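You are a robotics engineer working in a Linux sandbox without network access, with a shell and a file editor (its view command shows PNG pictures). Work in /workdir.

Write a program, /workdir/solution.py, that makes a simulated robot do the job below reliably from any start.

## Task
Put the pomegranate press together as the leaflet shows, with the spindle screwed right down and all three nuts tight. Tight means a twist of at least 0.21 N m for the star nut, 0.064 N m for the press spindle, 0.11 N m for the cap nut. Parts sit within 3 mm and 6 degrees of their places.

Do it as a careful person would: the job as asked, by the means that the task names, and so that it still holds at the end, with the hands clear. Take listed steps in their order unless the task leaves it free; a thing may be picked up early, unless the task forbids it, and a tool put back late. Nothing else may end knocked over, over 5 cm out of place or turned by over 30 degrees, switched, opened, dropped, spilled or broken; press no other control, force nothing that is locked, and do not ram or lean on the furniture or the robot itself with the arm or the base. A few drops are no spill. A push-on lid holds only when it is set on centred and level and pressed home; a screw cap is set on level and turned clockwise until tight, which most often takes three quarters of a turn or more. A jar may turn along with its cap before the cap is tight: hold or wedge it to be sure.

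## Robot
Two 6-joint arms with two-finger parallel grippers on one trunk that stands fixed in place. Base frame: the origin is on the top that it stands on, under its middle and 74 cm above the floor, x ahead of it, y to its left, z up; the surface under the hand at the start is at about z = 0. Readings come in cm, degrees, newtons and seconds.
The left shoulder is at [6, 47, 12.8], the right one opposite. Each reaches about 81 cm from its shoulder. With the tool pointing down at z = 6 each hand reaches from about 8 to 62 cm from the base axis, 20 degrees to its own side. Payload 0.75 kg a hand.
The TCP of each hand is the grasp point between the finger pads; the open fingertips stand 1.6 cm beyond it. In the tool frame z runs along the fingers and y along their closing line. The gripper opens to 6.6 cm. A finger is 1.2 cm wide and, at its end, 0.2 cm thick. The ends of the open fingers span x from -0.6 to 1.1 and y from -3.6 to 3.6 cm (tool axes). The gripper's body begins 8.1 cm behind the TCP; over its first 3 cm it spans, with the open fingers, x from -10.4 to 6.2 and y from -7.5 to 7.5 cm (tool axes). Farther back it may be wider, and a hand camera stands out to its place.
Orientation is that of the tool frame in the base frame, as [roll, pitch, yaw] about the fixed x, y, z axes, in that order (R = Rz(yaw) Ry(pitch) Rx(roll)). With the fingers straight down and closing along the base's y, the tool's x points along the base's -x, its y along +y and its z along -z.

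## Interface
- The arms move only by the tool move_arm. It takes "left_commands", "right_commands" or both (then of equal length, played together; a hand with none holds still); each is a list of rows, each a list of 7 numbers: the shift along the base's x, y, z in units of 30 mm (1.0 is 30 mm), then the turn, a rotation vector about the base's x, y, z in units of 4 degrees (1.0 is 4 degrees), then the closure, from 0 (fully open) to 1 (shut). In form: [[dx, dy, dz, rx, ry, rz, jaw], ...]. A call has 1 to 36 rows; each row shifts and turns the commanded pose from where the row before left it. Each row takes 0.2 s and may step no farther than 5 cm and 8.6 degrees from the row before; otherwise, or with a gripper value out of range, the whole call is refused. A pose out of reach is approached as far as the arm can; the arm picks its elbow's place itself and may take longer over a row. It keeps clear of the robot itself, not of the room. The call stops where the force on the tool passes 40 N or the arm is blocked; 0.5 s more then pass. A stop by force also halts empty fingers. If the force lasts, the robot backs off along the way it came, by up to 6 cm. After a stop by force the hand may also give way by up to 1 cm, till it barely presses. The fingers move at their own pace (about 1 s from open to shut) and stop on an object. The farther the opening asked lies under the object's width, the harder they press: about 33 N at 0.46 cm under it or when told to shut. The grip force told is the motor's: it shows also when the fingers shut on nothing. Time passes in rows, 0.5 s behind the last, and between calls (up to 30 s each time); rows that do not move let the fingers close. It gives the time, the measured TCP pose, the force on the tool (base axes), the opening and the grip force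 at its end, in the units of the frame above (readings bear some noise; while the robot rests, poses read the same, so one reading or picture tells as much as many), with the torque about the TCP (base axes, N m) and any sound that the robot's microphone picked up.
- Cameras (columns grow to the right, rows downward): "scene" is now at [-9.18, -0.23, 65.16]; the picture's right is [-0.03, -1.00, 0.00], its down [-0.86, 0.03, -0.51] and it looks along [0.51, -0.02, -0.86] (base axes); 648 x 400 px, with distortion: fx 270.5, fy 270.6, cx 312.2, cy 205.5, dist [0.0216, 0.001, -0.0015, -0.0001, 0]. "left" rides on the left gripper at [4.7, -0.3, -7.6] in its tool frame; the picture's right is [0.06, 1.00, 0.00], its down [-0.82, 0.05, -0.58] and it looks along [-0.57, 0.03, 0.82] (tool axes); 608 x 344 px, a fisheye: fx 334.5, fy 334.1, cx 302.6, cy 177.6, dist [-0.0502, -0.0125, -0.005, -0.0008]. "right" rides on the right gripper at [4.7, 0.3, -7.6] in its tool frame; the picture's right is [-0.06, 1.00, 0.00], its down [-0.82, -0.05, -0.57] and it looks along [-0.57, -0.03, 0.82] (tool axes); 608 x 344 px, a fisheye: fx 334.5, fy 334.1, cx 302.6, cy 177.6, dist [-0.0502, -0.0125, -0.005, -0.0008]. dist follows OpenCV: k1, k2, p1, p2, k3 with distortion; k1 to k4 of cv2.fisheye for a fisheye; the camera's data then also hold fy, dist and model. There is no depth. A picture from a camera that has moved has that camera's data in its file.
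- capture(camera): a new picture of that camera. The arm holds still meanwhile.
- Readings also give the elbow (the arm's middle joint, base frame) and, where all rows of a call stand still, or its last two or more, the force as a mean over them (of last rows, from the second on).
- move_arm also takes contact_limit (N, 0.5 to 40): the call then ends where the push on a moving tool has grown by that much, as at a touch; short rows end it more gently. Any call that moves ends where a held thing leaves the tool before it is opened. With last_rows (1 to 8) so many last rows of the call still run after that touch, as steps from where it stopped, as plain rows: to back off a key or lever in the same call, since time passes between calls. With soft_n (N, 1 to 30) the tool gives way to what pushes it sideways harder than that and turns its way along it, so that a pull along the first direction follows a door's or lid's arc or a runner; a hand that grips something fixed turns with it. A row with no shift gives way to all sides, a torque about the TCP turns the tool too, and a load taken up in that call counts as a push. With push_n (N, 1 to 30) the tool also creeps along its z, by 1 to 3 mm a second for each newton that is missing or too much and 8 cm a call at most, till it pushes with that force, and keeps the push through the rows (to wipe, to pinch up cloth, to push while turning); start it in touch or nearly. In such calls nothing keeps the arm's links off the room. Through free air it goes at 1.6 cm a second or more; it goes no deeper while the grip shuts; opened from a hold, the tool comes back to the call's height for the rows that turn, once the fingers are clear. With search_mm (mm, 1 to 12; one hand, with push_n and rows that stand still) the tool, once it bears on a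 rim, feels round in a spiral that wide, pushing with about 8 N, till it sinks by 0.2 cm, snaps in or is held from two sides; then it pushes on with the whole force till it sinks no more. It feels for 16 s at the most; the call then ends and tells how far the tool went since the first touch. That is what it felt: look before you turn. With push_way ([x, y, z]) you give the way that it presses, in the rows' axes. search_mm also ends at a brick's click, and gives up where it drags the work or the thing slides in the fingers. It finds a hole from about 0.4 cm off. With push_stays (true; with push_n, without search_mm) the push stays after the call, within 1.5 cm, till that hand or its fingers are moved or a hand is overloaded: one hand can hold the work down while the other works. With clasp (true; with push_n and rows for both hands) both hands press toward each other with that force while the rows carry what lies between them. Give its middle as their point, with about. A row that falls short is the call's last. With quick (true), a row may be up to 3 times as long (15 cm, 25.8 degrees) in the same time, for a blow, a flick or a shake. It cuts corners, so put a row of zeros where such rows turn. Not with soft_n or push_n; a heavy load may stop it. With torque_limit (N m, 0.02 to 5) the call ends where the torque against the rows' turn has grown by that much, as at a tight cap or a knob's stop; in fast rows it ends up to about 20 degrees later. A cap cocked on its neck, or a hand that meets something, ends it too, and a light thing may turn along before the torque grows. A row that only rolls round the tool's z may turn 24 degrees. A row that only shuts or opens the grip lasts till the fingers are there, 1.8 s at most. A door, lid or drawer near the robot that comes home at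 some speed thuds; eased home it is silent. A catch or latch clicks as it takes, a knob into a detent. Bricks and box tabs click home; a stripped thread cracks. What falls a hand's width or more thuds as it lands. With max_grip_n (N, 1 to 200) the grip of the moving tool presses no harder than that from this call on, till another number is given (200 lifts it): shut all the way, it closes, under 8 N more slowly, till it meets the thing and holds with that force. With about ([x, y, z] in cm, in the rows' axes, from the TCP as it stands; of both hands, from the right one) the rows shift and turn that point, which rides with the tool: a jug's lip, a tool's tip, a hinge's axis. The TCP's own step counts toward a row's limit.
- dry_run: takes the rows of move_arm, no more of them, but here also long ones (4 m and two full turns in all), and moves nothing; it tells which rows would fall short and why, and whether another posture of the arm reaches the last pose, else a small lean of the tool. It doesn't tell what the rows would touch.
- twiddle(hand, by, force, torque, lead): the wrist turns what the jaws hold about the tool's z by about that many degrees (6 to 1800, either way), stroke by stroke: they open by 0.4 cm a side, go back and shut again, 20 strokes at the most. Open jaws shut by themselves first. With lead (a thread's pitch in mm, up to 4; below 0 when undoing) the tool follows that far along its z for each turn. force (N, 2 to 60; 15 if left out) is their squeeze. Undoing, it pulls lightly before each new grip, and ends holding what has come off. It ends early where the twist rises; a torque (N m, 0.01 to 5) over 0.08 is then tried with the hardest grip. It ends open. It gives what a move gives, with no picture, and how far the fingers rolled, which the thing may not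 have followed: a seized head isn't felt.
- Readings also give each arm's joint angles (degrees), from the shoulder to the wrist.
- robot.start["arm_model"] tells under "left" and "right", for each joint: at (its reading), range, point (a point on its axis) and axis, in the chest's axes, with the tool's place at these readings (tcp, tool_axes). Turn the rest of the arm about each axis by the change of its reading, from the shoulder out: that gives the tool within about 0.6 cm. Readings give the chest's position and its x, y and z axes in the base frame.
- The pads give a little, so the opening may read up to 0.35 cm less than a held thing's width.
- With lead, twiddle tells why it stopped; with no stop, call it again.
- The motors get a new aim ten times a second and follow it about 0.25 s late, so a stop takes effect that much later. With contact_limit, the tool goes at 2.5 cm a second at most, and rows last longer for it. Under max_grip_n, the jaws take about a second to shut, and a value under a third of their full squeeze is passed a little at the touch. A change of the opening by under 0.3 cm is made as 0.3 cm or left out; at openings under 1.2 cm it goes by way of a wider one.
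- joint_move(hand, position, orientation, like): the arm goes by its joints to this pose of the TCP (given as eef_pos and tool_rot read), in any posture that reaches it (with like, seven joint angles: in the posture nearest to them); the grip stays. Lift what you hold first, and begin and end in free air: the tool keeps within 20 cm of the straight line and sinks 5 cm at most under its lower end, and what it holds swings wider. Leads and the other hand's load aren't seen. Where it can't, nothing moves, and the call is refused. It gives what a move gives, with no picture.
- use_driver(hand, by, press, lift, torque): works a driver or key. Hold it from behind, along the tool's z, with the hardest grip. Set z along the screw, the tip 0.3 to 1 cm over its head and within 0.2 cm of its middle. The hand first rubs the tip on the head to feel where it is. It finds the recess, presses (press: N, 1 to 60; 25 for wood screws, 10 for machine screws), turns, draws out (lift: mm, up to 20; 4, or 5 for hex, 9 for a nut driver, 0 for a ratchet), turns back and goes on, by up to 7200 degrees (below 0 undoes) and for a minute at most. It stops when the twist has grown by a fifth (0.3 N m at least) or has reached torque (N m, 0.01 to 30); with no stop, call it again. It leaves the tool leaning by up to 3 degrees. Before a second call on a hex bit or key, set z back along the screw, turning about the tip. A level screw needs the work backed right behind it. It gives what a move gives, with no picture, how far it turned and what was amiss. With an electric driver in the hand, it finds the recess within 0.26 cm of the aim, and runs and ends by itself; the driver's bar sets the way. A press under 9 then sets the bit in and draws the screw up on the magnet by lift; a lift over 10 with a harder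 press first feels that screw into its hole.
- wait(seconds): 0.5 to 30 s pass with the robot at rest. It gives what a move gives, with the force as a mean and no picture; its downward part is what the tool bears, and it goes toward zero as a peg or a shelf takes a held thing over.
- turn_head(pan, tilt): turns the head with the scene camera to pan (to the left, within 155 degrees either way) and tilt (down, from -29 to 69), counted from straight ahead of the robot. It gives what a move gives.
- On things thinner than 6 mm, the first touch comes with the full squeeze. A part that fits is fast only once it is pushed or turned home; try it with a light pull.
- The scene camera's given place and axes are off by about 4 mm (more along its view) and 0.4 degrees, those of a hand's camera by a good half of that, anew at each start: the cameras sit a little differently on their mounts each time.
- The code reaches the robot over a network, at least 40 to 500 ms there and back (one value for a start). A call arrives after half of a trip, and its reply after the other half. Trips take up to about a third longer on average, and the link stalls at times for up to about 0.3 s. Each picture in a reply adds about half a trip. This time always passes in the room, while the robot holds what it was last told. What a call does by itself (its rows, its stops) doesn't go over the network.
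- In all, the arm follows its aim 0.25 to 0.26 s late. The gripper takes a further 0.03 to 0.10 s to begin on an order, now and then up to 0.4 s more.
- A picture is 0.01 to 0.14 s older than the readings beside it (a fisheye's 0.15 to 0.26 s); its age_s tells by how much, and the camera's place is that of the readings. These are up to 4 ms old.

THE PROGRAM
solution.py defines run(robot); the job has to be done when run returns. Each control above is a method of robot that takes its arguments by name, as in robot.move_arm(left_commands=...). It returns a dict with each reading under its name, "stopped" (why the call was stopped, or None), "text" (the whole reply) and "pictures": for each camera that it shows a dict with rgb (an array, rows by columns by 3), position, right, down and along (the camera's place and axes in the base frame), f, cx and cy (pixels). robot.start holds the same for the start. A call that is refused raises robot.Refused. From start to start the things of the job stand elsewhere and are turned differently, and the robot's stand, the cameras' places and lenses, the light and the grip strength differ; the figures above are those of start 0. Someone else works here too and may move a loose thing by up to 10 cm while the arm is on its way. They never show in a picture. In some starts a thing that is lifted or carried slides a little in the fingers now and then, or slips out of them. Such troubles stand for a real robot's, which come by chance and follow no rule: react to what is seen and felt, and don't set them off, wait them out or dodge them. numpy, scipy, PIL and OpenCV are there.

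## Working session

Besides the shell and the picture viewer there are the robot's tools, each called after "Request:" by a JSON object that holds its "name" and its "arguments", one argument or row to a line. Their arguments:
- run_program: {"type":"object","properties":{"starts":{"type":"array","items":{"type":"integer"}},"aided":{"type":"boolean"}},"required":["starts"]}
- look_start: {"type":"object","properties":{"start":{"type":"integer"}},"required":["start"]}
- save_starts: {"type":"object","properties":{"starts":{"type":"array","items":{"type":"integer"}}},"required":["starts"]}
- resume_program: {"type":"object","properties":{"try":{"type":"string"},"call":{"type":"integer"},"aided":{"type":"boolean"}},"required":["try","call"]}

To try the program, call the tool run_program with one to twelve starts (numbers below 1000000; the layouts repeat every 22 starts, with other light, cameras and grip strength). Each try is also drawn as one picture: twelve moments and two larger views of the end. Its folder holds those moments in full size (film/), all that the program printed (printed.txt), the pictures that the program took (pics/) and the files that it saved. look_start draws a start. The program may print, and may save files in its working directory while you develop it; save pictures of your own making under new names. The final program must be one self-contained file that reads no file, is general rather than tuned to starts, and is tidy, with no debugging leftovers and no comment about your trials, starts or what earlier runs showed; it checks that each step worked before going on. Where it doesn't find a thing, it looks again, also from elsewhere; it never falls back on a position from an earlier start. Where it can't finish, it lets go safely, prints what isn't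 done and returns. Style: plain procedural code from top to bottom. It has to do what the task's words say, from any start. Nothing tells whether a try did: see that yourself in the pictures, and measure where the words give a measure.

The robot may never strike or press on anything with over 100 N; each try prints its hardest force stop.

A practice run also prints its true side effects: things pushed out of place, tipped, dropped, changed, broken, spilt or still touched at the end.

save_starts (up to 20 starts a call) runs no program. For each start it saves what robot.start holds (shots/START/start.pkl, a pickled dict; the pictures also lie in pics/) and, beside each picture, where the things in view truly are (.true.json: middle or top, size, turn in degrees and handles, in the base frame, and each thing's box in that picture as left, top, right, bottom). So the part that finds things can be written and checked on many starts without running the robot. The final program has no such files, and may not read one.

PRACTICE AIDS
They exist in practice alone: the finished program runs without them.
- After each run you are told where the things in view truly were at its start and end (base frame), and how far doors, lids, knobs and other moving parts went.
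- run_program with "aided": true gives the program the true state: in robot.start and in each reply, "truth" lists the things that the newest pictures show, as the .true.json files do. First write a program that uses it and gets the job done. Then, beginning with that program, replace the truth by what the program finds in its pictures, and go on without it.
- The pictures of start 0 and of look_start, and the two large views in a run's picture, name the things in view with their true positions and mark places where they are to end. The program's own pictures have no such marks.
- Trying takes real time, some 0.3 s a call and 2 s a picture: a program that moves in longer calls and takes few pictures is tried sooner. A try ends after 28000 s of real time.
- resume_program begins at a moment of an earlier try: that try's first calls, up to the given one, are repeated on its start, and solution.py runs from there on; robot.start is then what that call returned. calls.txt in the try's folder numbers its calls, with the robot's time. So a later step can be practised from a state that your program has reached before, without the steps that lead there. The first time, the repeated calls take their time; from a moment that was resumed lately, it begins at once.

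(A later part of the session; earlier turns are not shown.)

View /workdir/runs/074_start1039/film.png

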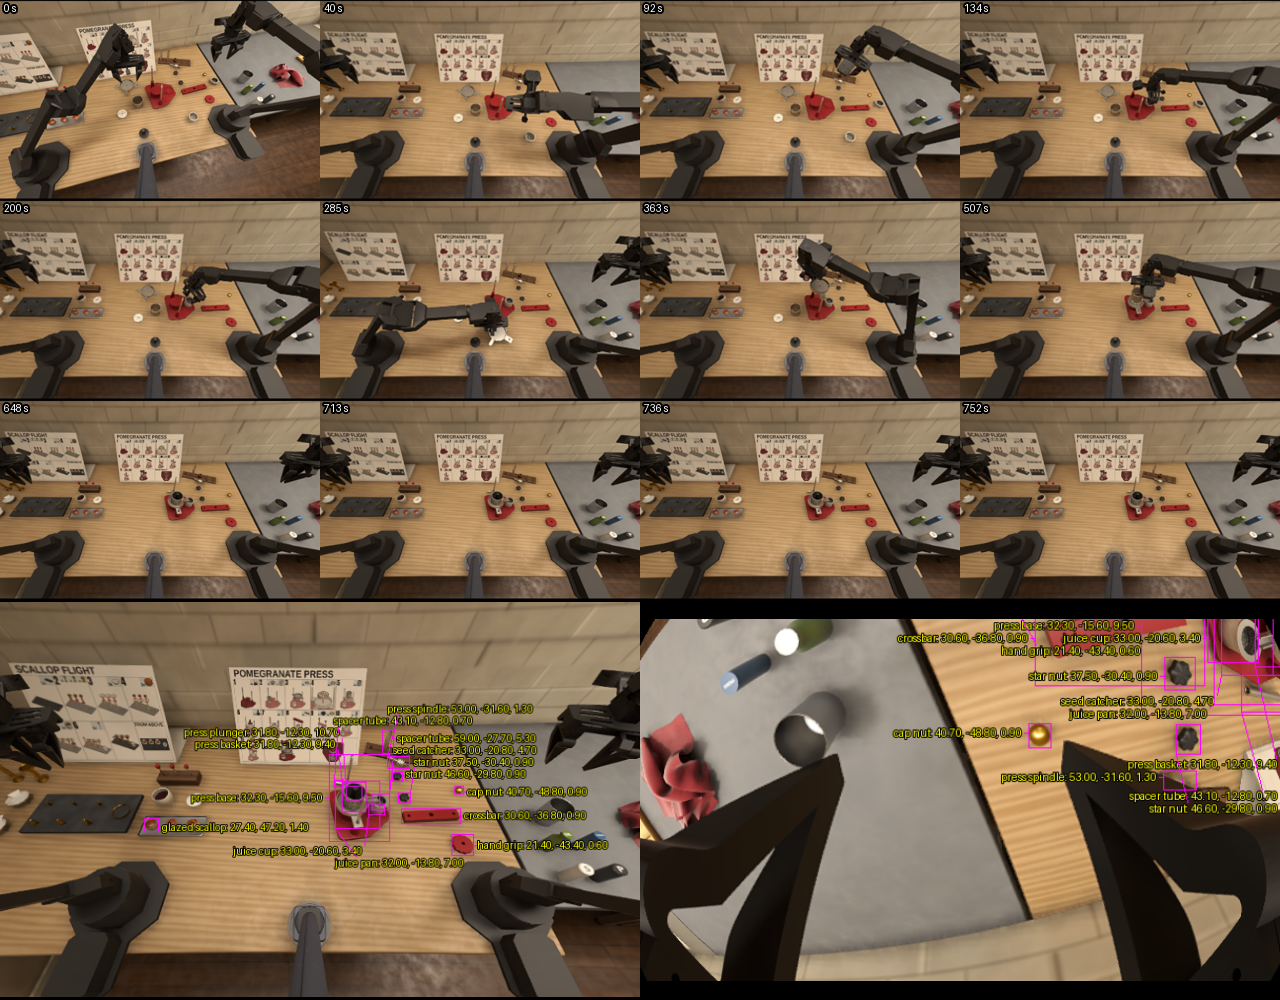

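View /workdir/runs/074_start1041/film.png

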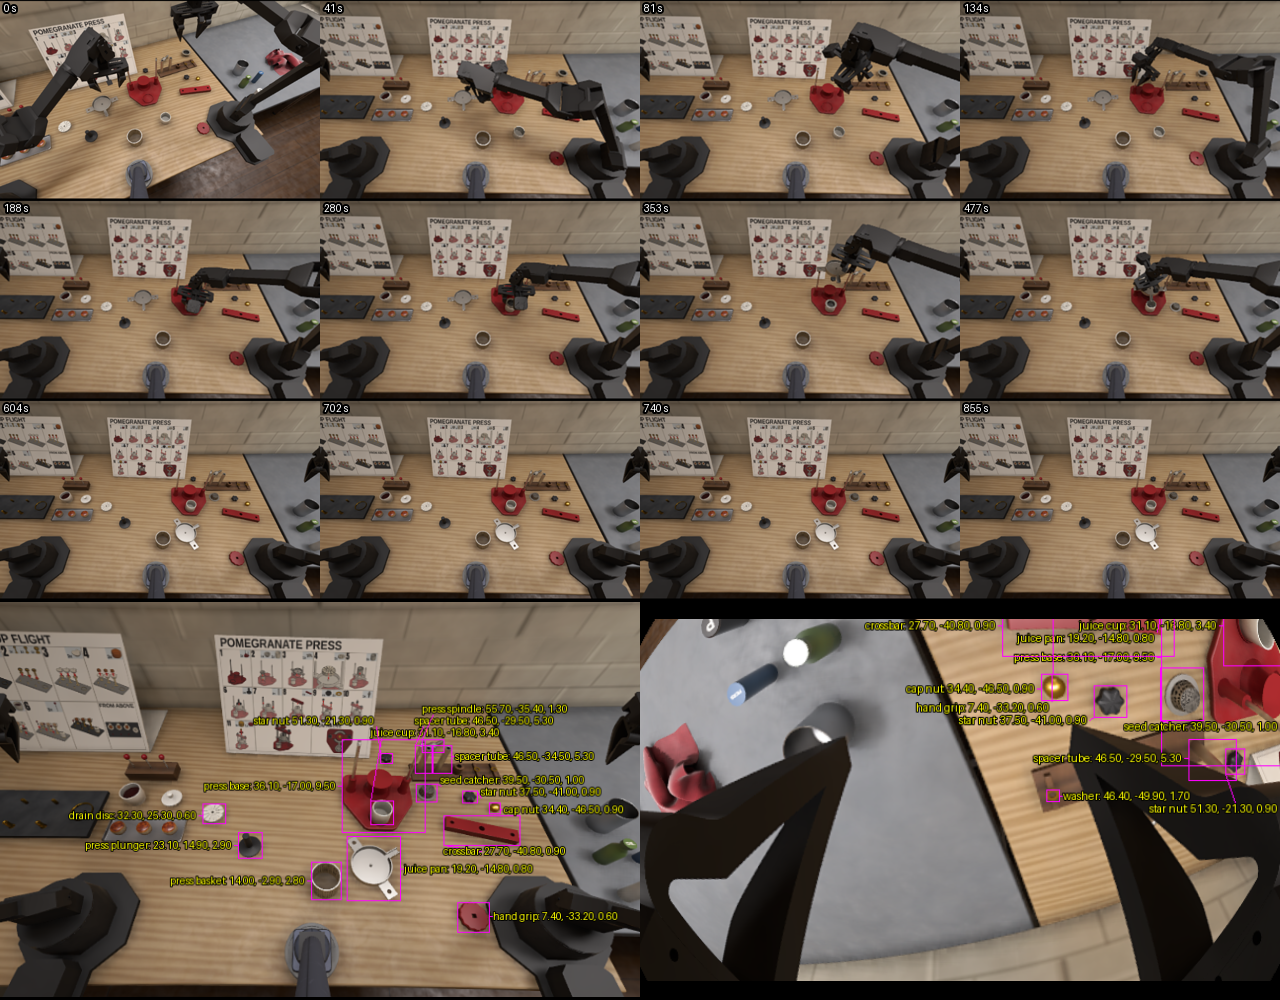

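```bash
cd /workdir; wc -l src/*.py solution.py; cat runs/074_start1041/printed.txt | head -50; cat runs/074_start1039/printed.txt | head -30; ls runs/074_start1041/pics | grep png | tr '\n' ' '
```

```text
   152 src/a_geo.py
   117 src/b_solid.py
    67 src/c_arm.py
   154 src/d_fit.py
   175 src/e_parts.py
   169 src/f_room.py
   240 src/g_move.py
   164 src/h_look.py
   491 src/i_find.py
   251 src/j_take.py
   449 src/k_put.py
   206 src/l_move.py
   203 src/m_run.py
    89 src/x_bot.py
    93 src/x_cal.py
    12 src/x_cam.py
    46 src/x_dev.py
    33 src/x_kin.py
    97 src/x_tail.py
    33 src/x_view.py
  2809 solution.py
  6050 total
Trouble: the catcher is not on its seat.
Trouble: the fingers did not close on the catcher.
Trouble: the catcher is not where it was seen.
Trouble: the fingers did not close on the catcher.
Trouble: the fingers did not close on the catcher.
Trouble: the catcher is not where it was seen.
Trouble: the fingers did not close on the catcher.
Trouble: the fingers did not close on the catcher.
Trouble: the fingers did not close on the catcher.
Trouble: the fingers did not close on the catcher.
Not fitted: catcher, pan, disc, basket, plunger, tube 1, tube 2, bar, washer 1, washer 2, star 1, star 2, spindle, grip, cap.
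Trouble: the tube 1 slipped out of the fingers.
Trouble: there is no room to take the tube 1.
Trouble: there is no room to take the tube 1.
Trouble: there is no room to take the tube 1.
Trouble: there is no room to take the tube 1.
Trouble: there is no room to take the tube 1.
Trouble: there is no room to take the tube 1.
Trouble: there is no room to take the tube 1.
Trouble: there is no room to take the tube 1.
Trouble: there is no room to take the tube 1.
Not fitted: tube 1, tube 2, bar, washer 1, washer 2, star 1, star 2, spindle, grip, cap.
000_left.png 000_right.png 000_scene.png 008_scene.png 012_right.png 015_right.png 019_right.png 023_right.png 027_right.png 031_right.png 035_right.png 038_right.png 040_right.png 044_right.png 049_scene.png 051_right.png 054_right.png 058_right.png 075_right.png 077_right.png 081_right.png 084_right.png 090_right.png 092_right.png 097_right.png 108_right.png 113_right.png 116_right.png 119_right.png 128_right.png 130_right.png 141_right.png 150_right.png 153_right.png 157_right.png 161_right.png 168_right.png 170_right.png 173_right.png 180_right.png 182_right.png 186_right.png 192_right.png 197_right.png 210_right.png 211_right.png 213_right.png 217_right.png 219_right.png 222_scene.png 223_right.png 225_right.png 228_right.png 232_right.png 234_right.png 241_right.png 251_right.png 254_right.png 257_right.png 259_right.png 261_right.png 269_scene.png 270_right.png 272_right.png 274_right.png 276_right.png 279_right.png 282_scene.png 285_right.png 287_right.png 289_right.png 299_scene.png 301_right.png 303_right.png 305_right.png 314_scene.png 316_right.png 319_scene.png 321_right.png 323_right.png 325_right.png 333_scene.png 336_right.png 338_right.png 341_right.png 349_scene.png 351_right.png 353_right.png 355_right.png 362_scene.png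 364_right.png 366_right.png 369_right.png 
```

```bash
cd /workdir; cat src/j_take.py
```

```text
from i_find import *
# ---------------------------------------------------------------- how each part is held and where it goes


def part(width, pinch, grips, seats, entry, turn=15, force=200, opening=2.0, leans=(0, 10, 20, 30, 40, -10, -20),
         lift=1.5, slack=0.0):
    """width: across the fingers; pinch: the point between the pads that does the gripping; grips: (x, y, z, azimuth) on
    the part; seats: its places on the base; entry: the height at which it meets its guide; turn: its symmetry;
    slack: how far over its seat it is let go."""
    return Record(width=width, pinch=np.array(pinch, float), grips=grips, seats=seats, entry=entry, turn=turn,
                  force=force, opening=min(width + opening, FULL_GAP), leans=leans, lift=lift, slack=slack)


def on_rods(z):
    return [(x, 0, z) for x in RODS]


BESIDE_EARS = [(*xy, 1.2, bearing(xy) + side) for xy in circle(4.56, 12)[[1, 5, 7, 11]] for side in (-90, 90)]
SLANTS = (45, 55, 35, 65, 25, -45, -55, -35, -65)
PARTS = {
    "cup": part(4.72, (0.3, 0, 0.5), [(0, 0, 2.9, 0)], [(*CUP_RING, 1.4)], 1.7, force=12),
    "catcher": part(5.42, (0.3, 0, 0.7), [(0, 0, 1.9, 0)], [(*CUP_RING, 3.65)], 5.4, force=12),
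    "pan": part(0.24, (0.4, 0, 1.05), BESIDE_EARS, [(0, 0, 6.2)], ROD_TOP, turn=360, leans=(0, 10, -10, 20)),
    "disc": part(5.44, (0.4, 0, 1.25), [(0, 0, 0.65, 0)], [(0, 0, 6.62)], 7.5, force=20, leans=(0, 8, -8)),
    "basket": part(0.23, (0.3, 0, 0.5), [(0, 2.95, 4.6, 0), (0, -2.95, 4.6, 0)], [(0, 0, 6.62)], 7.85),
    "plunger": part(1.6, (0.3, 0, 0.5), [(0, 0, 5.0, 0)], [(0, 0, 7.82)], 12.15, force=20),
    "tube": part(1.6, (0.3, 0, 0.5), [(0, 0, 5.2, 0), (0, 0, 7.5, 0)], on_rods(6.62), ROD_TOP, lift=3.5),
    "bar": part(3.18, (0.3, 0, 0.7), [(x, 0, 1.3, 0) for x in (0, -3, 3)], [(0, 0, 15.72)], ROD_TOP, turn=180),
    "washer": part(1.6, (0.45, 0, 1.3), [(0, 0, 0.1, 0)], on_rods(17.5), ROD_TOP, opening=1.2, slack=0.6),
    "star": part(3.0, (0.2, 0, 0.9), [(0, 0, 1.15, 90)], on_rods(17.7), ROD_TOP, turn=60, force=20, opening=1.6,
                 leans=(0, 10, -10, 20), slack=0.9),
    "spindle": part(2.6, (0.3, 0, 0.9), [(0, 0, 5.0, 0)], [(0, 0, 13.8)], 17.5, opening=1.4, leans=SLANTS, lift=3.5,
                    slack=1.5),
    "grip": part(5.6, (0.3, 0, 1.25), [(0, 0, 0.65, 0)], [(0, 0, 19.8)], 22.0, turn=30, force=20, leans=(0, 8, -8)),
    "cap": part(2.2, (0.3, 0, 1.15), [(0, 0, 0.85, 0)], [(0, 0, 21.0)], 22.0, leans=(0, 10, -10), slack=0.65),
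    "loose washer": part(1.6, (0.45, 0, 1.3), [(0, 0, 0.55, 0)], on_rods(17.5), ROD_TOP, opening=1.2, leans=(0,),
                         slack=0.6),
    "lying washer": part(1.6, (0.45, 0, 1.3), [(0, 0, 0.1, 0)], on_rods(17.5), ROD_TOP, opening=1.2, leans=()),
    "lying tube": part(1.6, (0.3, 0, 1.15), [(0, 0, 5.2, 0)], on_rods(6.62), ROD_TOP, leans=SLANTS, lift=2.5),
}
SECOND_HOLDS = {
    "spindle": part(1.13, (0.4, 0, 1.15), [(0, 0, z, 0) for z in (2.6, 1.9, 1.2)], [], 0, opening=1.0, lift=2.5),
    "catcher": part(1.0, (0.3, 0, 1.1), [(0, y, 1.9, 0) for y in (2.2, -2.2)], [], 0, force=12, opening=1.6, lift=2.5),
    "cup": part(0.35, (0.3, 0, 0.7), [(0, y, 3.3, 0) for y in (2.2, -2.2)], [], 0, force=12, opening=1.6, lift=2.5),
}


def hold_at(thing, T):
    """How the part is to be held when it is taken from this pose."""
    state = "lying " if tilt_of(T) > 45 else "" if thing.racked and T[2, 3] > 0.5 else "loose "
    return PARTS.get(state + thing.kind, PARTS[thing.kind])


def set_goal(thing):
    """Chooses how the part is to be held and where it goes, by how it stands now."""
    thing.lying = tilt_of(world(thing)) > 45 or thing.kind == "spindle"
    thing.spec = hold_at(thing, world(thing))
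    thing.seat = thing.spec.seats[thing.number]
    thing.depth = thing.spec.entry - thing.seat[2]
    thing.hover = thing.depth + (2.8 if is_keyed(thing) else 1.8)


# ---------------------------------------------------------------- taking parts up


def grasp_pose(spec, grip, lean):
    """The tool's pose in the part's axes."""
    return tool_pose(grip[:3], grip[3], lean) @ pose(-spec.pinch)


def ease(arm, room, poses, floor=0.0):
    """How comfortable a set of tool poses is: below zero if one of them is blocked or out of reach."""
    if poses[0][2, 2] > -0.3 or apply(poses[0], room.hand[:, :3])[:, 2].min() < floor + 0.22:
        return -9.0
    angles = [motor_angles(arm, T) for T in poses]
    if not all(within_limits(q, 1.5) for q in angles):
        return -9.0
    slack = min(np.minimum(q - JOINT_LOW, JOINT_HIGH - q).min() for q in angles)
    gap = min(clearance(room, T) for T in poses)
    return gap + 0.1 if gap < 0.3 else min(gap, 1.5) + min(slack, 15) / 15 + 0.5 - max(abs(q[3]) for q in angles) / 180


def room_for(job, arm, thing, spec):
    """The surroundings of the open hand at a part. The fingers may reach into the pan once that is on the base.

    At a part that is hemmed in, they may come closer to its low neighbours."""
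    pan = job.things["pan"]
    room = surroundings(job, arm, [thing] + [pan] * pan.done, spec.opening, load=False)
    room.posts[room.posts[:, 3] < 4, 2] -= thing.hemmed_in
    return room


def pick_choices(job, arm, thing, spec, grasp, place):
    """The tool's poses that take the part from this place with this grasp. Those that have failed count less."""
    room, floor = room_for(job, arm, thing, spec), min(apply(place, thing.shape.corners)[:, 2].min(), 0)
    choices = []
    for turn in range(0, 360, spec.turn):
        T = place @ spin(turn) @ grasp
        failures = sum(norm(as_six(inv(T) @ failed) / (3, 3, 3, 25, 25, 40)) < 1 for failed in thing.failed)
        choices.append((ease(arm, room, [T, raised(T, 3), raised(T, 6)], floor) * 0.5 ** failures, T))
    return choices


def seat_choices(job, arm, thing, grasp):
    """The tool's poses that have the part on its seat with this grasp."""
    room = room_for(job, arm, thing, thing.spec)
    heights = np.linspace(1, thing.hover, 4)
    turns = range(0, 360, thing.spec.turn if is_keyed(thing) else 15)
    poses = [thing.holder.T @ pose(thing.seat) @ spin(turn) @ grasp for turn in turns]
    return [(ease(arm, room, [raised(T, h) for h in heights]), T) for T in poses]


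def choose_grasp(job, arm, thing, place):
    """The tool's pose that takes the part from this place so that it can be put on its seat."""
    spec, choices = hold_at(thing, place), []
    for rank, lean in enumerate(spec.leans):
        for order, grip in enumerate(spec.grips):
            grasp = grasp_pose(spec, grip, lean)
            score, T = best_of(pick_choices(job, arm, thing, spec, grasp, place))
            if score > 0:
                score = min(score, best_of(seat_choices(job, arm, thing, grasp))[0])
                choices.append((score * 0.9 ** rank * 0.99 ** order, T))
        if best_of(choices)[0] > 3 * 0.9 ** (rank + 1):
            break
    return best_of(choices)


def neighbours(job, thing):
    centre = world(thing)[:3, 3]
    return [other for other in job.things.values() if other is not thing and other.seen
            and norm(world(other)[:3, 3] - centre) < 25]


def examine(job, thing):
    """Finds out from two sides how a part that has fallen lies."""
    middle, others, views, found = middle_of(thing.shape, thing.T), neighbours(job, thing), [], []
    arm, rest = looking_arm(job, middle), LOOKS[thing.kind].rest
    for side in (-45, 45):
        bring_camera(job, arm, middle, 18, tool_pose(middle, bearing(middle - SHOULDER[arm.side]) + side))
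        views.append(hand_view(job, arm))
    park(job, job.arms["left"])
    for view, second in (views, views[::-1]):
        for match, T in fallen_poses(view, thing, thing.T, others, 2.8)[:4]:
            found.append((np.sqrt(match * match_on_table(second, thing, T, others, 0.8)[0]), T))
    match, T = best_of(found)
    print('  examined', round(match, 2), middle_of(thing.shape, T), round(tilt_of(T)), [(round(m, 2), round(tilt_of(U))) for m, U in found])  #DBG
    if match < 0.8 * LOOKS[thing.kind].sure:
        raise lose_sight(thing)
    standing = T @ inv(rest)
    thing.fallen, thing.measured = tilt_of(standing) > 4 or standing[2, 3] > 0.5, True
    thing.T = T if thing.fallen else flat(*standing[:2, 3], 0, yaw_of(standing)) @ rest


def check_perch(view, washer, others, radius, match):
    """A washer that has slid off its rib fits the picture clearly better on the rack's board or on the table."""
    fits = [match_on_table(view, washer, raised(washer.T, height - washer.T[2, 3]), others, radius)
            for height in (0, BOARD) if height < washer.T[2, 3] - 0.4]
    lower_match, T = best_of(fits)
    if lower_match > 1.2 * max(match, LOOKS["washer"].sure):
        washer.T, washer.measured, washer.racked = T, True, False
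        raise Trouble(f"the {washer.name} lies lower than expected")


def measure_loose(job, arm, thing, radius, turns=(0,)):
    """Fits a loose part to a new picture; it counts as lost if it isn't there.

    Glare, or the fingers' shade once they are round it, may hide its colour."""
    view, others = hand_view(job, arm), neighbours(job, thing)
    match, T = match_on_table(view, thing, thing.T, others, radius, turns)
    if thing.kind == "washer" and radius > 1 and not thing.lying:
        check_perch(view, thing, others, radius, match)
    colour = colour_match(view, thing.kind, T, others, job.edge)
    print('  look', round(match, 2), round(colour, 2), (T - thing.T)[:3, 3], round(wrap(yaw_of(T) - yaw_of(thing.T))))  #DBG
    wrong_colour = match * colour < 0.03 and match < 0.45 and radius > 0.5
    if match < (LOOKS[thing.kind].sure if radius > 1 else 0.12) or wrong_colour:
        raise lose_sight(thing)
    thing.T, thing.measured = T, True


def look_closely(job, arm, thing, T):
    """Measures the part from a pose like the one that is to take it."""
    set_gap(job, arm, FULL_GAP)
    if is_lying_spindle(thing):
        return measure_spindle(job, arm, thing)
    size = np.ptp(apply(thing.T, thing.shape.corners), axis=0).max()
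    looking_down = T @ nod(max(0, 125 - tilt_of(T @ arm.mount)))
    bring_camera(job, arm, middle_of(thing.shape, thing.T), 13 + 0.5 * size, looking_down)
    if tilt_of(thing.T) > 20:
        turns = (-10, -5, 0, 5, 10, 173, 180, 187)
    else:
        turns = (0,) if thing.kind in ROUND else ANY_TURN.get(thing.kind, (-10, -5, 0, 5, 10))
    measure_loose(job, arm, thing, 2.8, turns)


def no_hold(thing):
    thing.hemmed_in = min(thing.hemmed_in + 0.25, 1.0)
    return Trouble(f"there is no room to take the {thing.name}")


def take(job, arm, thing, spec, T):
    """Looks at the part, grips it with the tool at about this pose, and lifts it."""
    grasp = inv(thing.T) @ T
    look_closely(job, arm, thing, T)
    score, T = best_of([(score - 0.02 * norm(rotvec(other @ inv(T))), other)
                        for score, other in pick_choices(job, arm, thing, spec, grasp, thing.T) if score > -0.1])
    if T is None:
        raise no_hold(thing)
    thing.failed.append(T)
    grasp, before = inv(thing.T) @ T, thing.T
    set_gap(job, arm, spec.opening)
    top = apply(thing.T, thing.shape.corners)[:, 2].max()
    above = raised(T, max(top + 2.6 - T[2, 3], 2))
    approach(job, arm, above)
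    settle(job, arm, above, tolerance=0.2)
    measure_loose(job, arm, thing, 0.8)
    T = raised(thing.T @ grasp, (before - thing.T)[2, 3] / 2)
    slide(job, arm, T, 0.5)
    settle(job, arm, T, spec.pinch, 0.12)
    measure_loose(job, arm, thing, 0.4)
    print('  at grasp', (inv(hand_pose(arm)) @ thing.T - inv(grasp))[:3, 3], miss(arm, T))  #DBG
    if norm(miss(arm, T, spec.pinch)[:3]) > 0.6:
        raise Trouble(f"the hand does not get to the {thing.name}")
    if spec is PARTS["loose washer"]:
        slide(job, arm, raised(T, -0.55), 0.15, free=False)
    lift = thing.spec.entry + 1 - thing.T[2, 3] if is_over_seat(thing) and thing.T[2, 3] > 1 else spec.lift
    pinch(job, arm, thing, spec, grasp)
    thing.failed.pop()
    thing.not_at.clear()
    rise(job, arm, max(lift, spec.lift))


def close_on(job, arm, thing, spec, force):
    """Shuts the fingers, and makes sure that they have the part between them."""
    set_gap(job, arm, 0, force)
    give = 0.6 if thing.kind == "star" else 0.52 if spec.width > 4 else 0.37
    if not max(spec.width - give, 0.1) < arm.gap < spec.width + 0.35:
        set_gap(job, arm, spec.opening if is_loose(thing) or thing.kind in WITH_PLAY else FULL_GAP)
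        raise Trouble(f"the fingers did not close on the {thing.name}")


def pinch(job, arm, thing, spec, grasp):
    """Takes hold of the part, which draws it into the middle between the fingers."""
    held = inv(hand_pose(arm)) @ world(thing)
    held[1, 3] -= apply(held @ grasp, spec.pinch)[1]
    close_on(job, arm, thing, spec, spec.force)
    print('  gap', arm.gap, job.reply[arm.side + '_finger_force'])  #DBG
    hold = frame(pose(spec.pinch) @ nod(bearing(held[[2, 0], 2])), parent=arm.hand)
    thing.T, thing.parent = inv(hold.T) @ held, hold
    thing.racked = thing.measured = thing.fallen = False
    thing.hemmed_in = 0.0
    arm.load, arm.load_gap, thing.held_match = thing, arm.gap, 1.0
```

```bash
cd /workdir; cat src/l_move.py src/m_run.py
```

```text
from k_put import *
# ---------------------------------------------------------------- moving things on the table


def free_places(job, things, places, margin):
    """Those of the places (moves of the things) that keep this far from all else, with the room that is left."""
    others = [other for other in job.things.values() if other.seen and not any(other is thing for thing in things)
              and not any(other is arm.load for arm in job.arms.values())]
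    posts = np.array(ROBOT_POSTS + job.clutter + [post for other in others for post in posts_of(other)])
    own = np.array([post for thing in things for post in posts_of(thing)])
    found = []
    for move in places:
        xy = apply(move, own[:, :3] * (1, 1, 0))[:, :2]
        gap = (norm(xy[:, None] - posts[:, :2]) - posts[:, 2] - own[:, 2:3]).min()
        gap = min(gap, (xy[:, 1] - own[:, 2]).min() - job.edge)
        if gap > margin:
            found.append((gap, move))
    return found


def strain(T, arms):
    """How far a place is from the distance at which each of these arms works best."""
    return max(abs(norm((T[:3, 3] - SHOULDER[arm.side])[:2]) - 36) - 3 * (arm.side == "left") for arm in arms)


def table_places(job, thing, arms):
    """Free places on the table for the part, those that suit these arms best first."""
    rest = LOOKS[thing.kind].rest if thing.lying else np.eye(4)
    model = frame(rest, shape=thing.shape)
    turns = range(0, 360, 30) if tilt_of(rest) > 45 or is_keyed(thing) else (0,)
    moves = [flat(x, y, 0, turn) for x in np.arange(10, 46, 1.5) for y in np.arange(-48, 19, 1.5) for turn in turns]
    thing.seen = False
    places = free_places(job, [model], [move for move in moves if strain(move, arms) < 30], 1.0)
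    thing.seen = True
    places.sort(key=lambda place: strain(place[1], arms) - 2.5 * min(place[0], 4))
    places = [move @ rest for _, move in places]
    return places[:12] + places[12:300:7]


def put_grasp(thing, grasp):
    """A washer is let go with the fingertips on the table, however it sits between them."""
    spec = PARTS["loose washer"]
    return grasp_pose(spec, spec.grips[0], 0) if thing.kind == "washer" else grasp


def put_choice(job, arm, thing, grasp, place):
    """The best way to stand the part at a place with this grasp: (ease, the part's pose)."""
    room, grasp = surroundings(job, arm, [thing], thing.spec.opening, load=False), put_grasp(thing, grasp)
    poses = [place @ spin(turn) for turn in range(0, 360, 360 if is_keyed(thing) else 15 if thing.lying else 30)]
    floor = -0.5 if arm.load is thing else 0.0
    return best_of([(ease(arm, room, [raised(T @ grasp, h) for h in (0, 3, 7)], floor), T) for T in poses])


def can_carry(job, arm, thing, grasp, place):
    """Whether the arm, with the part in this grasp, has a free way to just over the place."""
    room = surroundings(job, arm, [thing], thing.spec.width, load=False)
    room.hand = np.r_[room.hand, load_balls(thing, inv(grasp))]
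    return plan(arm, room, raised(place @ put_grasp(thing, grasp), 4), 1.2) is not None


def leans_to_move(thing):
    """Leans of the tool against the part's axis. One that has tipped over is taken so that it can be stood up."""
    if thing.lying and tilt_of(LOOKS[thing.kind].rest) > 45:
        return 90, -90, 70, -70, 110, -110, 130, -130, 50, -50
    if tilt_of(thing.T) > 25:
        return [sign * (tilt_of(thing.T) / 2 + more) for more in (0, 6, -6, 14, -14) for sign in (1, -1)]
    return 0, 10, 20, -10, 30, -20, 40, -30


def choose_handover(job, giver, thing, spec):
    """A pose for the giver to take the part, and a place on the table from which the right arm can put it on."""
    taker, leans = job.arms["right"], leans_to_move(thing)
    picks = [(*best_of(pick_choices(job, giver, thing, spec, grasp_pose(spec, grip, lean), thing.T)), rank)
             for rank, lean in enumerate(leans) for grip in spec.grips]
    picks = sorted([(score * 0.9 ** rank, T) for score, T, rank in picks if score > 0], key=lambda pick: -pick[0])[:12]
    choices = []
    for place in table_places(job, thing, [giver, taker]) if picks else []:
        ways = [(min(score, put), T, there) for score, T in picks
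                for put, there in [put_choice(job, giver, thing, inv(thing.T) @ T, place)]]
        score, T, there = best_of(ways)
        if score > 0:
            score = min(score, choose_grasp(job, taker, thing, there)[0])
            better = score > max(best_of(choices)[0], 0) and can_carry(job, giver, thing, inv(thing.T) @ T, there)
            choices.append((score if better else -9, (spec, T, there)))
            if best_of(choices)[0] > 2.2 - 0.05 * len(choices):
                break
    return best_of(choices)


def put_pose(arm, place):
    return place @ put_grasp(arm.load, inv(in_hand(arm)))


def set_down(job, arm, place):
    """Stands the held part on the table at this pose and lets go of it."""
    thing = arm.load
    travel(job, arm, raised(put_pose(arm, place), 4))
    measure_held(arm, hand_view(job, arm), True)
    goal = put_pose(arm, place)
    settle(job, arm, raised(goal, 1.2), tolerance=0.3)
    slide(job, arm, raised(goal, -0.35), 0.3, free=False)
    relax(job, arm)
    thing.T, thing.parent, arm.load = shifted(place, (world(thing) - place)[:3, 3] * (1, 1, 0)), None, None
    thing.measured = True
    set_gap(job, arm, min(thing.spec.opening, arm.gap + 2))
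    rise(job, arm, 3)


def put_aside(job, arm):
    """Puts the held part down on some free place: as it should stand if that can be done, else as it is held."""
    rise(job, arm, 3)
    thing, grasp = arm.load, inv(in_hand(arm))
    places = table_places(job, thing, [arm])
    for place in places + [resting(thing.shape, world(thing), place[:2, 3]) for place in places]:
        score, place = put_choice(job, arm, thing, grasp, place)
        if score > 1 and can_carry(job, arm, thing, grasp, place):
            return set_down(job, arm, place)
    raise Trouble(f"there is no place to put the {thing.name} down")


def base_strain(T):
    """By how much a base at T is too far off for the right arm to screw its parts on."""
    away = norm(apply(T, [(RODS[0], 0, 0), (RODS[1], 0, 0), (0, 0, 0)])[:, :2] - SHOULDER["right"][:2])
    return (away - (51.5, 51.5, 48.5)).max()


def towed(T, rod, pull):
    """The pose of a base at T once it is drawn by a rod. It swings round behind that rod like a trailer."""
    for step in [pull / 6] * 6:
        hitch = apply(T, (rod, 0, 0))
        lever = hitch - apply(T, (0, -2.5, 0))
        turn = np.degrees(np.cross(lever, step)[2] / (lever @ lever + 56)) if rod else 0
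        T = pose(hitch + step) @ spin(turn) @ pose(-hitch) @ T
    return T


def drag_grasps(job):
    """The opening and, for each rod, the holds that slide the base. The bar, once it is on, counts as rod 0."""
    if is_loose(job.things["bar"]):
        ways = list(itertools.product(((9.5, 35), (9.5, -35), (11, 20), (13, 0)), range(0, 360, 15)))
        return 3.2, {rod: [grasp_pose(PARTS["tube"], (rod, 0, z, azimuth), lean) for (z, lean), azimuth in ways]
                     for rod in RODS}
    ways = itertools.product((0, -3.9, 3.9), (0, 180), (0, 15, -15, 30, -30))
    return 5.2, {0: [grasp_pose(PARTS["bar"], (x, 0, 17.0, azimuth), lean) for x, azimuth, lean in ways]}


def clear_above(T):
    return raised(T, max(22 - T[2, 3], 6))


def choose_drag(job, arm):
    """An opening, a rod, a pose for the tool on it, and a pull that brings the base within easy reach; or None."""
    base, drags = job.things["base"], []
    opening, grasps = drag_grasps(job)
    for rod, pull in itertools.product(grasps, lattice((-14, 6), (-14, 6), (0, 0), 1)):
        goal = towed(base.T, rod, pull)
        if base_strain(goal) < 0:
            for gap, move in free_places(job, with_parts(job, base), [goal @ inv(base.T)], 0.3):
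                cost = norm((goal - base.T)[:3, 3]) + abs(yaw_of(move)) / 6 + 4 * max(base_strain(goal), -1)
                drags.append((cost - min(gap, 2.5), rod, pull, move))
    room = surroundings(job, arm, [job.things["bar"]] * (0 in grasps), opening)
    far = surroundings(job, arm, with_parts(job, base), opening)
    for _, rod, pull, move in sorted(drags, key=lambda drag: drag[0])[:25]:
        choices = []
        for T in base.T @ grasps[rod]:
            score, end = ease(arm, room, [T, raised(T, 4), clear_above(T)]), shifted(T, pull)
            if score > 0 and ease(arm, far, [end]) > 0 and clearance(room, inv(move) @ end) > 0.3:
                choices.append((score + abs(T[:3, 1] @ unit(pull)) - 0.2 * T[2, 3], T))
        if choices:
            return opening, rod, best_of(choices)[1], pull
    return None


def draw_base_near(job, arm):
    """Slides the base nearer if it stands too far off and there is room for that."""
    base = job.things["base"]
    for _ in range(3):
        drag = base_strain(base.T) > 0 and choose_drag(job, arm)
        if not drag:
            return
        opening, rod, T, pull = drag
        grasp = inv(base.T) @ T
        set_gap(job, arm, opening)
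        travel(job, arm, clear_above(T))
        if measure_base(job, arm, hand_view(job, arm), 0.7) < POOR_MATCH:
            raise Trouble("the base is not where it was seen")
        T = base.T @ grasp
        slide(job, arm, T, 0.6)
        settle(job, arm, T, tolerance=0.15)
        if norm(miss(arm, T)[:3]) > 1.2:
            raise Trouble("the hand does not get to the base")
        set_gap(job, arm, 0)
        slide(job, arm, shifted(T, pull + 0.5 * unit(pull)), 0.2)
        relax(job, arm)
        print('  dragged', rod, pull, as_six(base.T)[[0, 1, 5]], end=' ')  #DBG
        base.T = towed(base.T, rod, (hand_pose(arm) - T)[:3, 3] * (1, 1, 0))
        set_gap(job, arm, opening)
        rise(job, arm, (clear_above(T) - T)[2, 3])
        set_gap(job, arm, FULL_GAP)
        middle = apply(base.T, (0, -2, 4))
        bring_camera(job, arm, middle, 27, tool_pose(middle, bearing(middle - SHOULDER[arm.side])))
        print(as_six(base.T)[[0, 1, 5]], end=' ')  #DBG
        match = follow_base(job, hand_view(job, arm), 2.5, range(-20, 21, 4))
        print(round(match, 2), as_six(base.T)[[0, 1, 5]], base_strain(base.T))  #DBG
        if match < 0.25:
            raise Trouble("the base is not where it was drawn")
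from l_move import *
# ---------------------------------------------------------------- the job

STEPS = ["cup", "catcher", "pan", "disc", "basket", "plunger", "tube 1", "tube 2", "bar", "washer 1", "washer 2",
         "star 1", "star 2", "spindle", "grip", "cap"]
IN_THE_WAY = {"cup": ("pan", "catcher"), "catcher": ("pan",)}


def new_thing(name, holder):
    kind = name.split()[0]
    thing = frame(flat(100, 0), shape=SHAPES[kind])
    vars(thing).update(name=name, kind=kind, number=int(name.endswith("2")), holder=holder, seen=False, measured=False,
                       racked=kind in ("tube", "washer"), fallen=False, hemmed_in=0.0, not_at=[], failed=[], done=False)
    return thing


def new_job(robot):
    base = new_thing("base", None)
    things = {"base": base, **{name: new_thing(name, base) for name in ["leaflet", "rack"] + STEPS}}
    return Record(robot=robot, reply=robot.start, arms={side: new_arm(robot.start, side) for side in SHOULDER},
                  things=things, clutter=[(35, 0, 70, ROD_TOP)], head_shift=np.zeros(3), edge=0.0, wall=66.0,
                  wood={camera: wood_tints(picture) for camera, picture in robot.start["pictures"].items()})


def look_round(job):
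    """Takes both arms out of the way and finds what is on the table."""
    for arm in job.arms.values():
        park(job, arm)
    for pan in (-30, 20, 0):
        if pan == 0 or not all(job.things[kind].seen for kind in LARGE):
            survey(job, head_view(job, pan))
    print('  survey', job.scores, [name for name, thing in job.things.items() if not thing.seen])  #DBG


def align_head(job, first):
    """Corrects the head's camera, which saw the base at this pose, by the arm's measure of it. Gives a new view."""
    base = job.things["base"]
    park(job, job.arms["right"])
    view, measured, base.T = head_view(job), base.T, first
    follow_base(job, view, 11, range(-24, 25, 6))
    print('  head again', (base.T - first)[:2, 3], (measured - base.T)[:2, 3])  #DBG
    if norm((base.T - first)[:2, 3]) > 1:
        raise Trouble("the base has been moved")
    shift, base.T = (measured - base.T)[:3, 3] * (1, 1, 0), measured
    job.head_shift += shift
    for other in [view.camera] + [thing for thing in job.things.values() if thing is not base and thing.seen]:
        other.T = shifted(other.T, shift)
    return view


def get_ready(job):
    """Finds everything, and calibrates the right arm and the head's camera on the base."""
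    base, right = job.things["base"], job.arms["right"]
    for arm in job.arms.values():
        if not arm.aim_known:
            regain_aim(job, arm)
        park(job, arm)
    survey(job, head_view(job))
    if not all(job.things[kind].seen for kind in ("base", "leaflet", "rack")):
        look_round(job)
    if not base.seen:
        raise Trouble("the base is not to be seen")
    print('  survey', job.scores, [name for name, thing in job.things.items() if not thing.seen])  #DBG
    calibrate_mount(job, right)
    first = base.T
    calibrate_arm(job, right, base, 7)
    view = align_head(job, first)
    sweep(job, [job.things[name] for name in STEPS], 5)
    park(job, job.arms["left"])
    map_clutter(job, view)


def find(job, thing):
    """Looks for a part that has not been seen yet, or was not where it had been. If in vain, it may have tipped."""
    if thing.kind != "spindle":
        look_round(job)
    sweep(job, [thing], 28)
    if not thing.seen:
        thing.not_at.clear()
        thing.fallen = thing.kind != "spindle" and not thing.fallen
        raise Trouble(f"the {thing.name} is not to be found")
    look_round(job)


def move_aside(job, thing, score):
    """Takes the part to a place on the table where the right hand gets a better hold of it, if there is one."""
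    right, left = job.arms["right"], job.arms["left"]
    park(job, right)
    giver = left if thing.T[1, 3] > -10 else right
    if not giver.calibrated:
        calibrate_mount(job, giver)
        base, place = thing.holder, thing.holder.T
        plain = not (thing.lying or thing.fallen or thing.kind == "washer") and thing.T[2, 3] < 0.5
        calibrate_arm(job, giver, thing if plain else base, 5)
        base.T = place
    better, way = choose_handover(job, giver, thing, thing.spec)
    if thing.kind == "spindle" or (thing.kind in SECOND_HOLDS and better <= 0):
        better, way = best_of([(better, way), choose_handover(job, giver, thing, SECOND_HOLDS[thing.kind])])
    print('  handover', giver.side, round(better, 2), way and (way[0].width, way[2][:2, 3]))  #DBG
    if better > max(score, 0):
        spec, T, place = way
        take(job, giver, thing, spec, T)
        set_down(job, giver, place)
        set_goal(thing)
        park(job, left)


def confirm(job, thing):
    """Makes sure from close by that the part is where it was seen."""
    middle = middle_of(thing.shape, thing.T)
    arm = looking_arm(job, middle)
    look_closely(job, arm, thing, tool_pose(middle, bearing(middle - SHOULDER[arm.side])))


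def fetch(job, arm, thing):
    """Gets the part into the hand, so that it can be put on its seat."""
    if not thing.seen:
        find(job, thing)
    if thing.fallen:
        examine(job, thing)
    set_goal(thing)
    job.clutter = [post for post in job.clutter if norm(post[:2] - middle_of(thing.shape, thing.T)[:2]) > 5]
    score, T = choose_grasp(job, arm, thing, thing.T)
    print('  grasp', round(score, 2))  #DBG
    if score < 0.6:
        move_aside(job, thing, score)
        score, T = choose_grasp(job, arm, thing, thing.T)
    if score <= 0:
        if not thing.measured:
            confirm(job, thing)
        raise no_hold(thing)
    take(job, arm, thing, thing.spec, T)


def take_off(job, arm, thing):
    """Takes a part that is in the way off the base again, and stands it on the table."""
    thing.T, thing.parent, thing.measured, thing.done = world(thing), None, True, False
    fetch(job, arm, thing)
    free_hands(job)


def left_over(job):
    return [job.things[name] for name in STEPS if not job.things[name].done]


def fit_next_part(job):
    """Goes on with the first part that is not fitted, from wherever it is now: on the table or on its seat."""
    arm, thing = job.arms["right"], left_over(job)[0]
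    draw_base_near(job, arm)
    if is_loose(thing):
        if thing.kind == "catcher" and thing.fallen:
            check_seated(job, arm, job.things["cup"])
        for other in [job.things[name] for name in IN_THE_WAY.get(thing.kind, ())]:
            if other.seen and world(other)[2, 3] > 1:
                take_off(job, arm, other)
        fetch(job, arm, thing)
        put_on(job, arm)
    check_seated(job, arm, thing)
    if thing.kind == "pan":
        check_seated(job, arm, job.things["catcher"])
    if thing.kind in THREADS:
        screw_down(job, arm, thing)
    thing.done = True


def free_hands(job):
    """Stands whatever is still held on the table, and takes the hands away."""
    for arm in job.arms.values():
        if arm.load is not None:
            put_aside(job, arm)
        elif arm.jaw == 1:
            set_gap(job, arm, min(arm.gap + 1.2, FULL_GAP))
        if clearance(surroundings(job, arm), hand_pose(arm)) < 0.5:
            rise(job, arm, 3.5)
        park(job, arm)


def keep_trying(job, step):
    """Does a step, and after trouble begins it afresh. False if it does not work."""
    for attempt in range(10):
        try:
            if attempt:
                free_hands(job)
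                look_round(job)
            step(job)
            return True
        except Trouble as trouble:
            print(f"Trouble: {trouble}.")
            debug_trouble(job, *left_over(job)[:1])  #DBG
    return False


def run(robot):
    job = new_job(robot)
    if keep_trying(job, get_ready):
        mark(job, 'ready')  #DBG
        for _ in range(len(STEPS) + 6):
            if not left_over(job) or not keep_trying(job, fit_next_part):
                break
            mark(job, [name for name in STEPS if job.things[name].done][-1])  #DBG
    keep_trying(job, free_hands)
    missing = ", ".join(thing.name for thing in left_over(job))
    print(f"Not fitted: {missing}." if missing else "The press is put together.")
```

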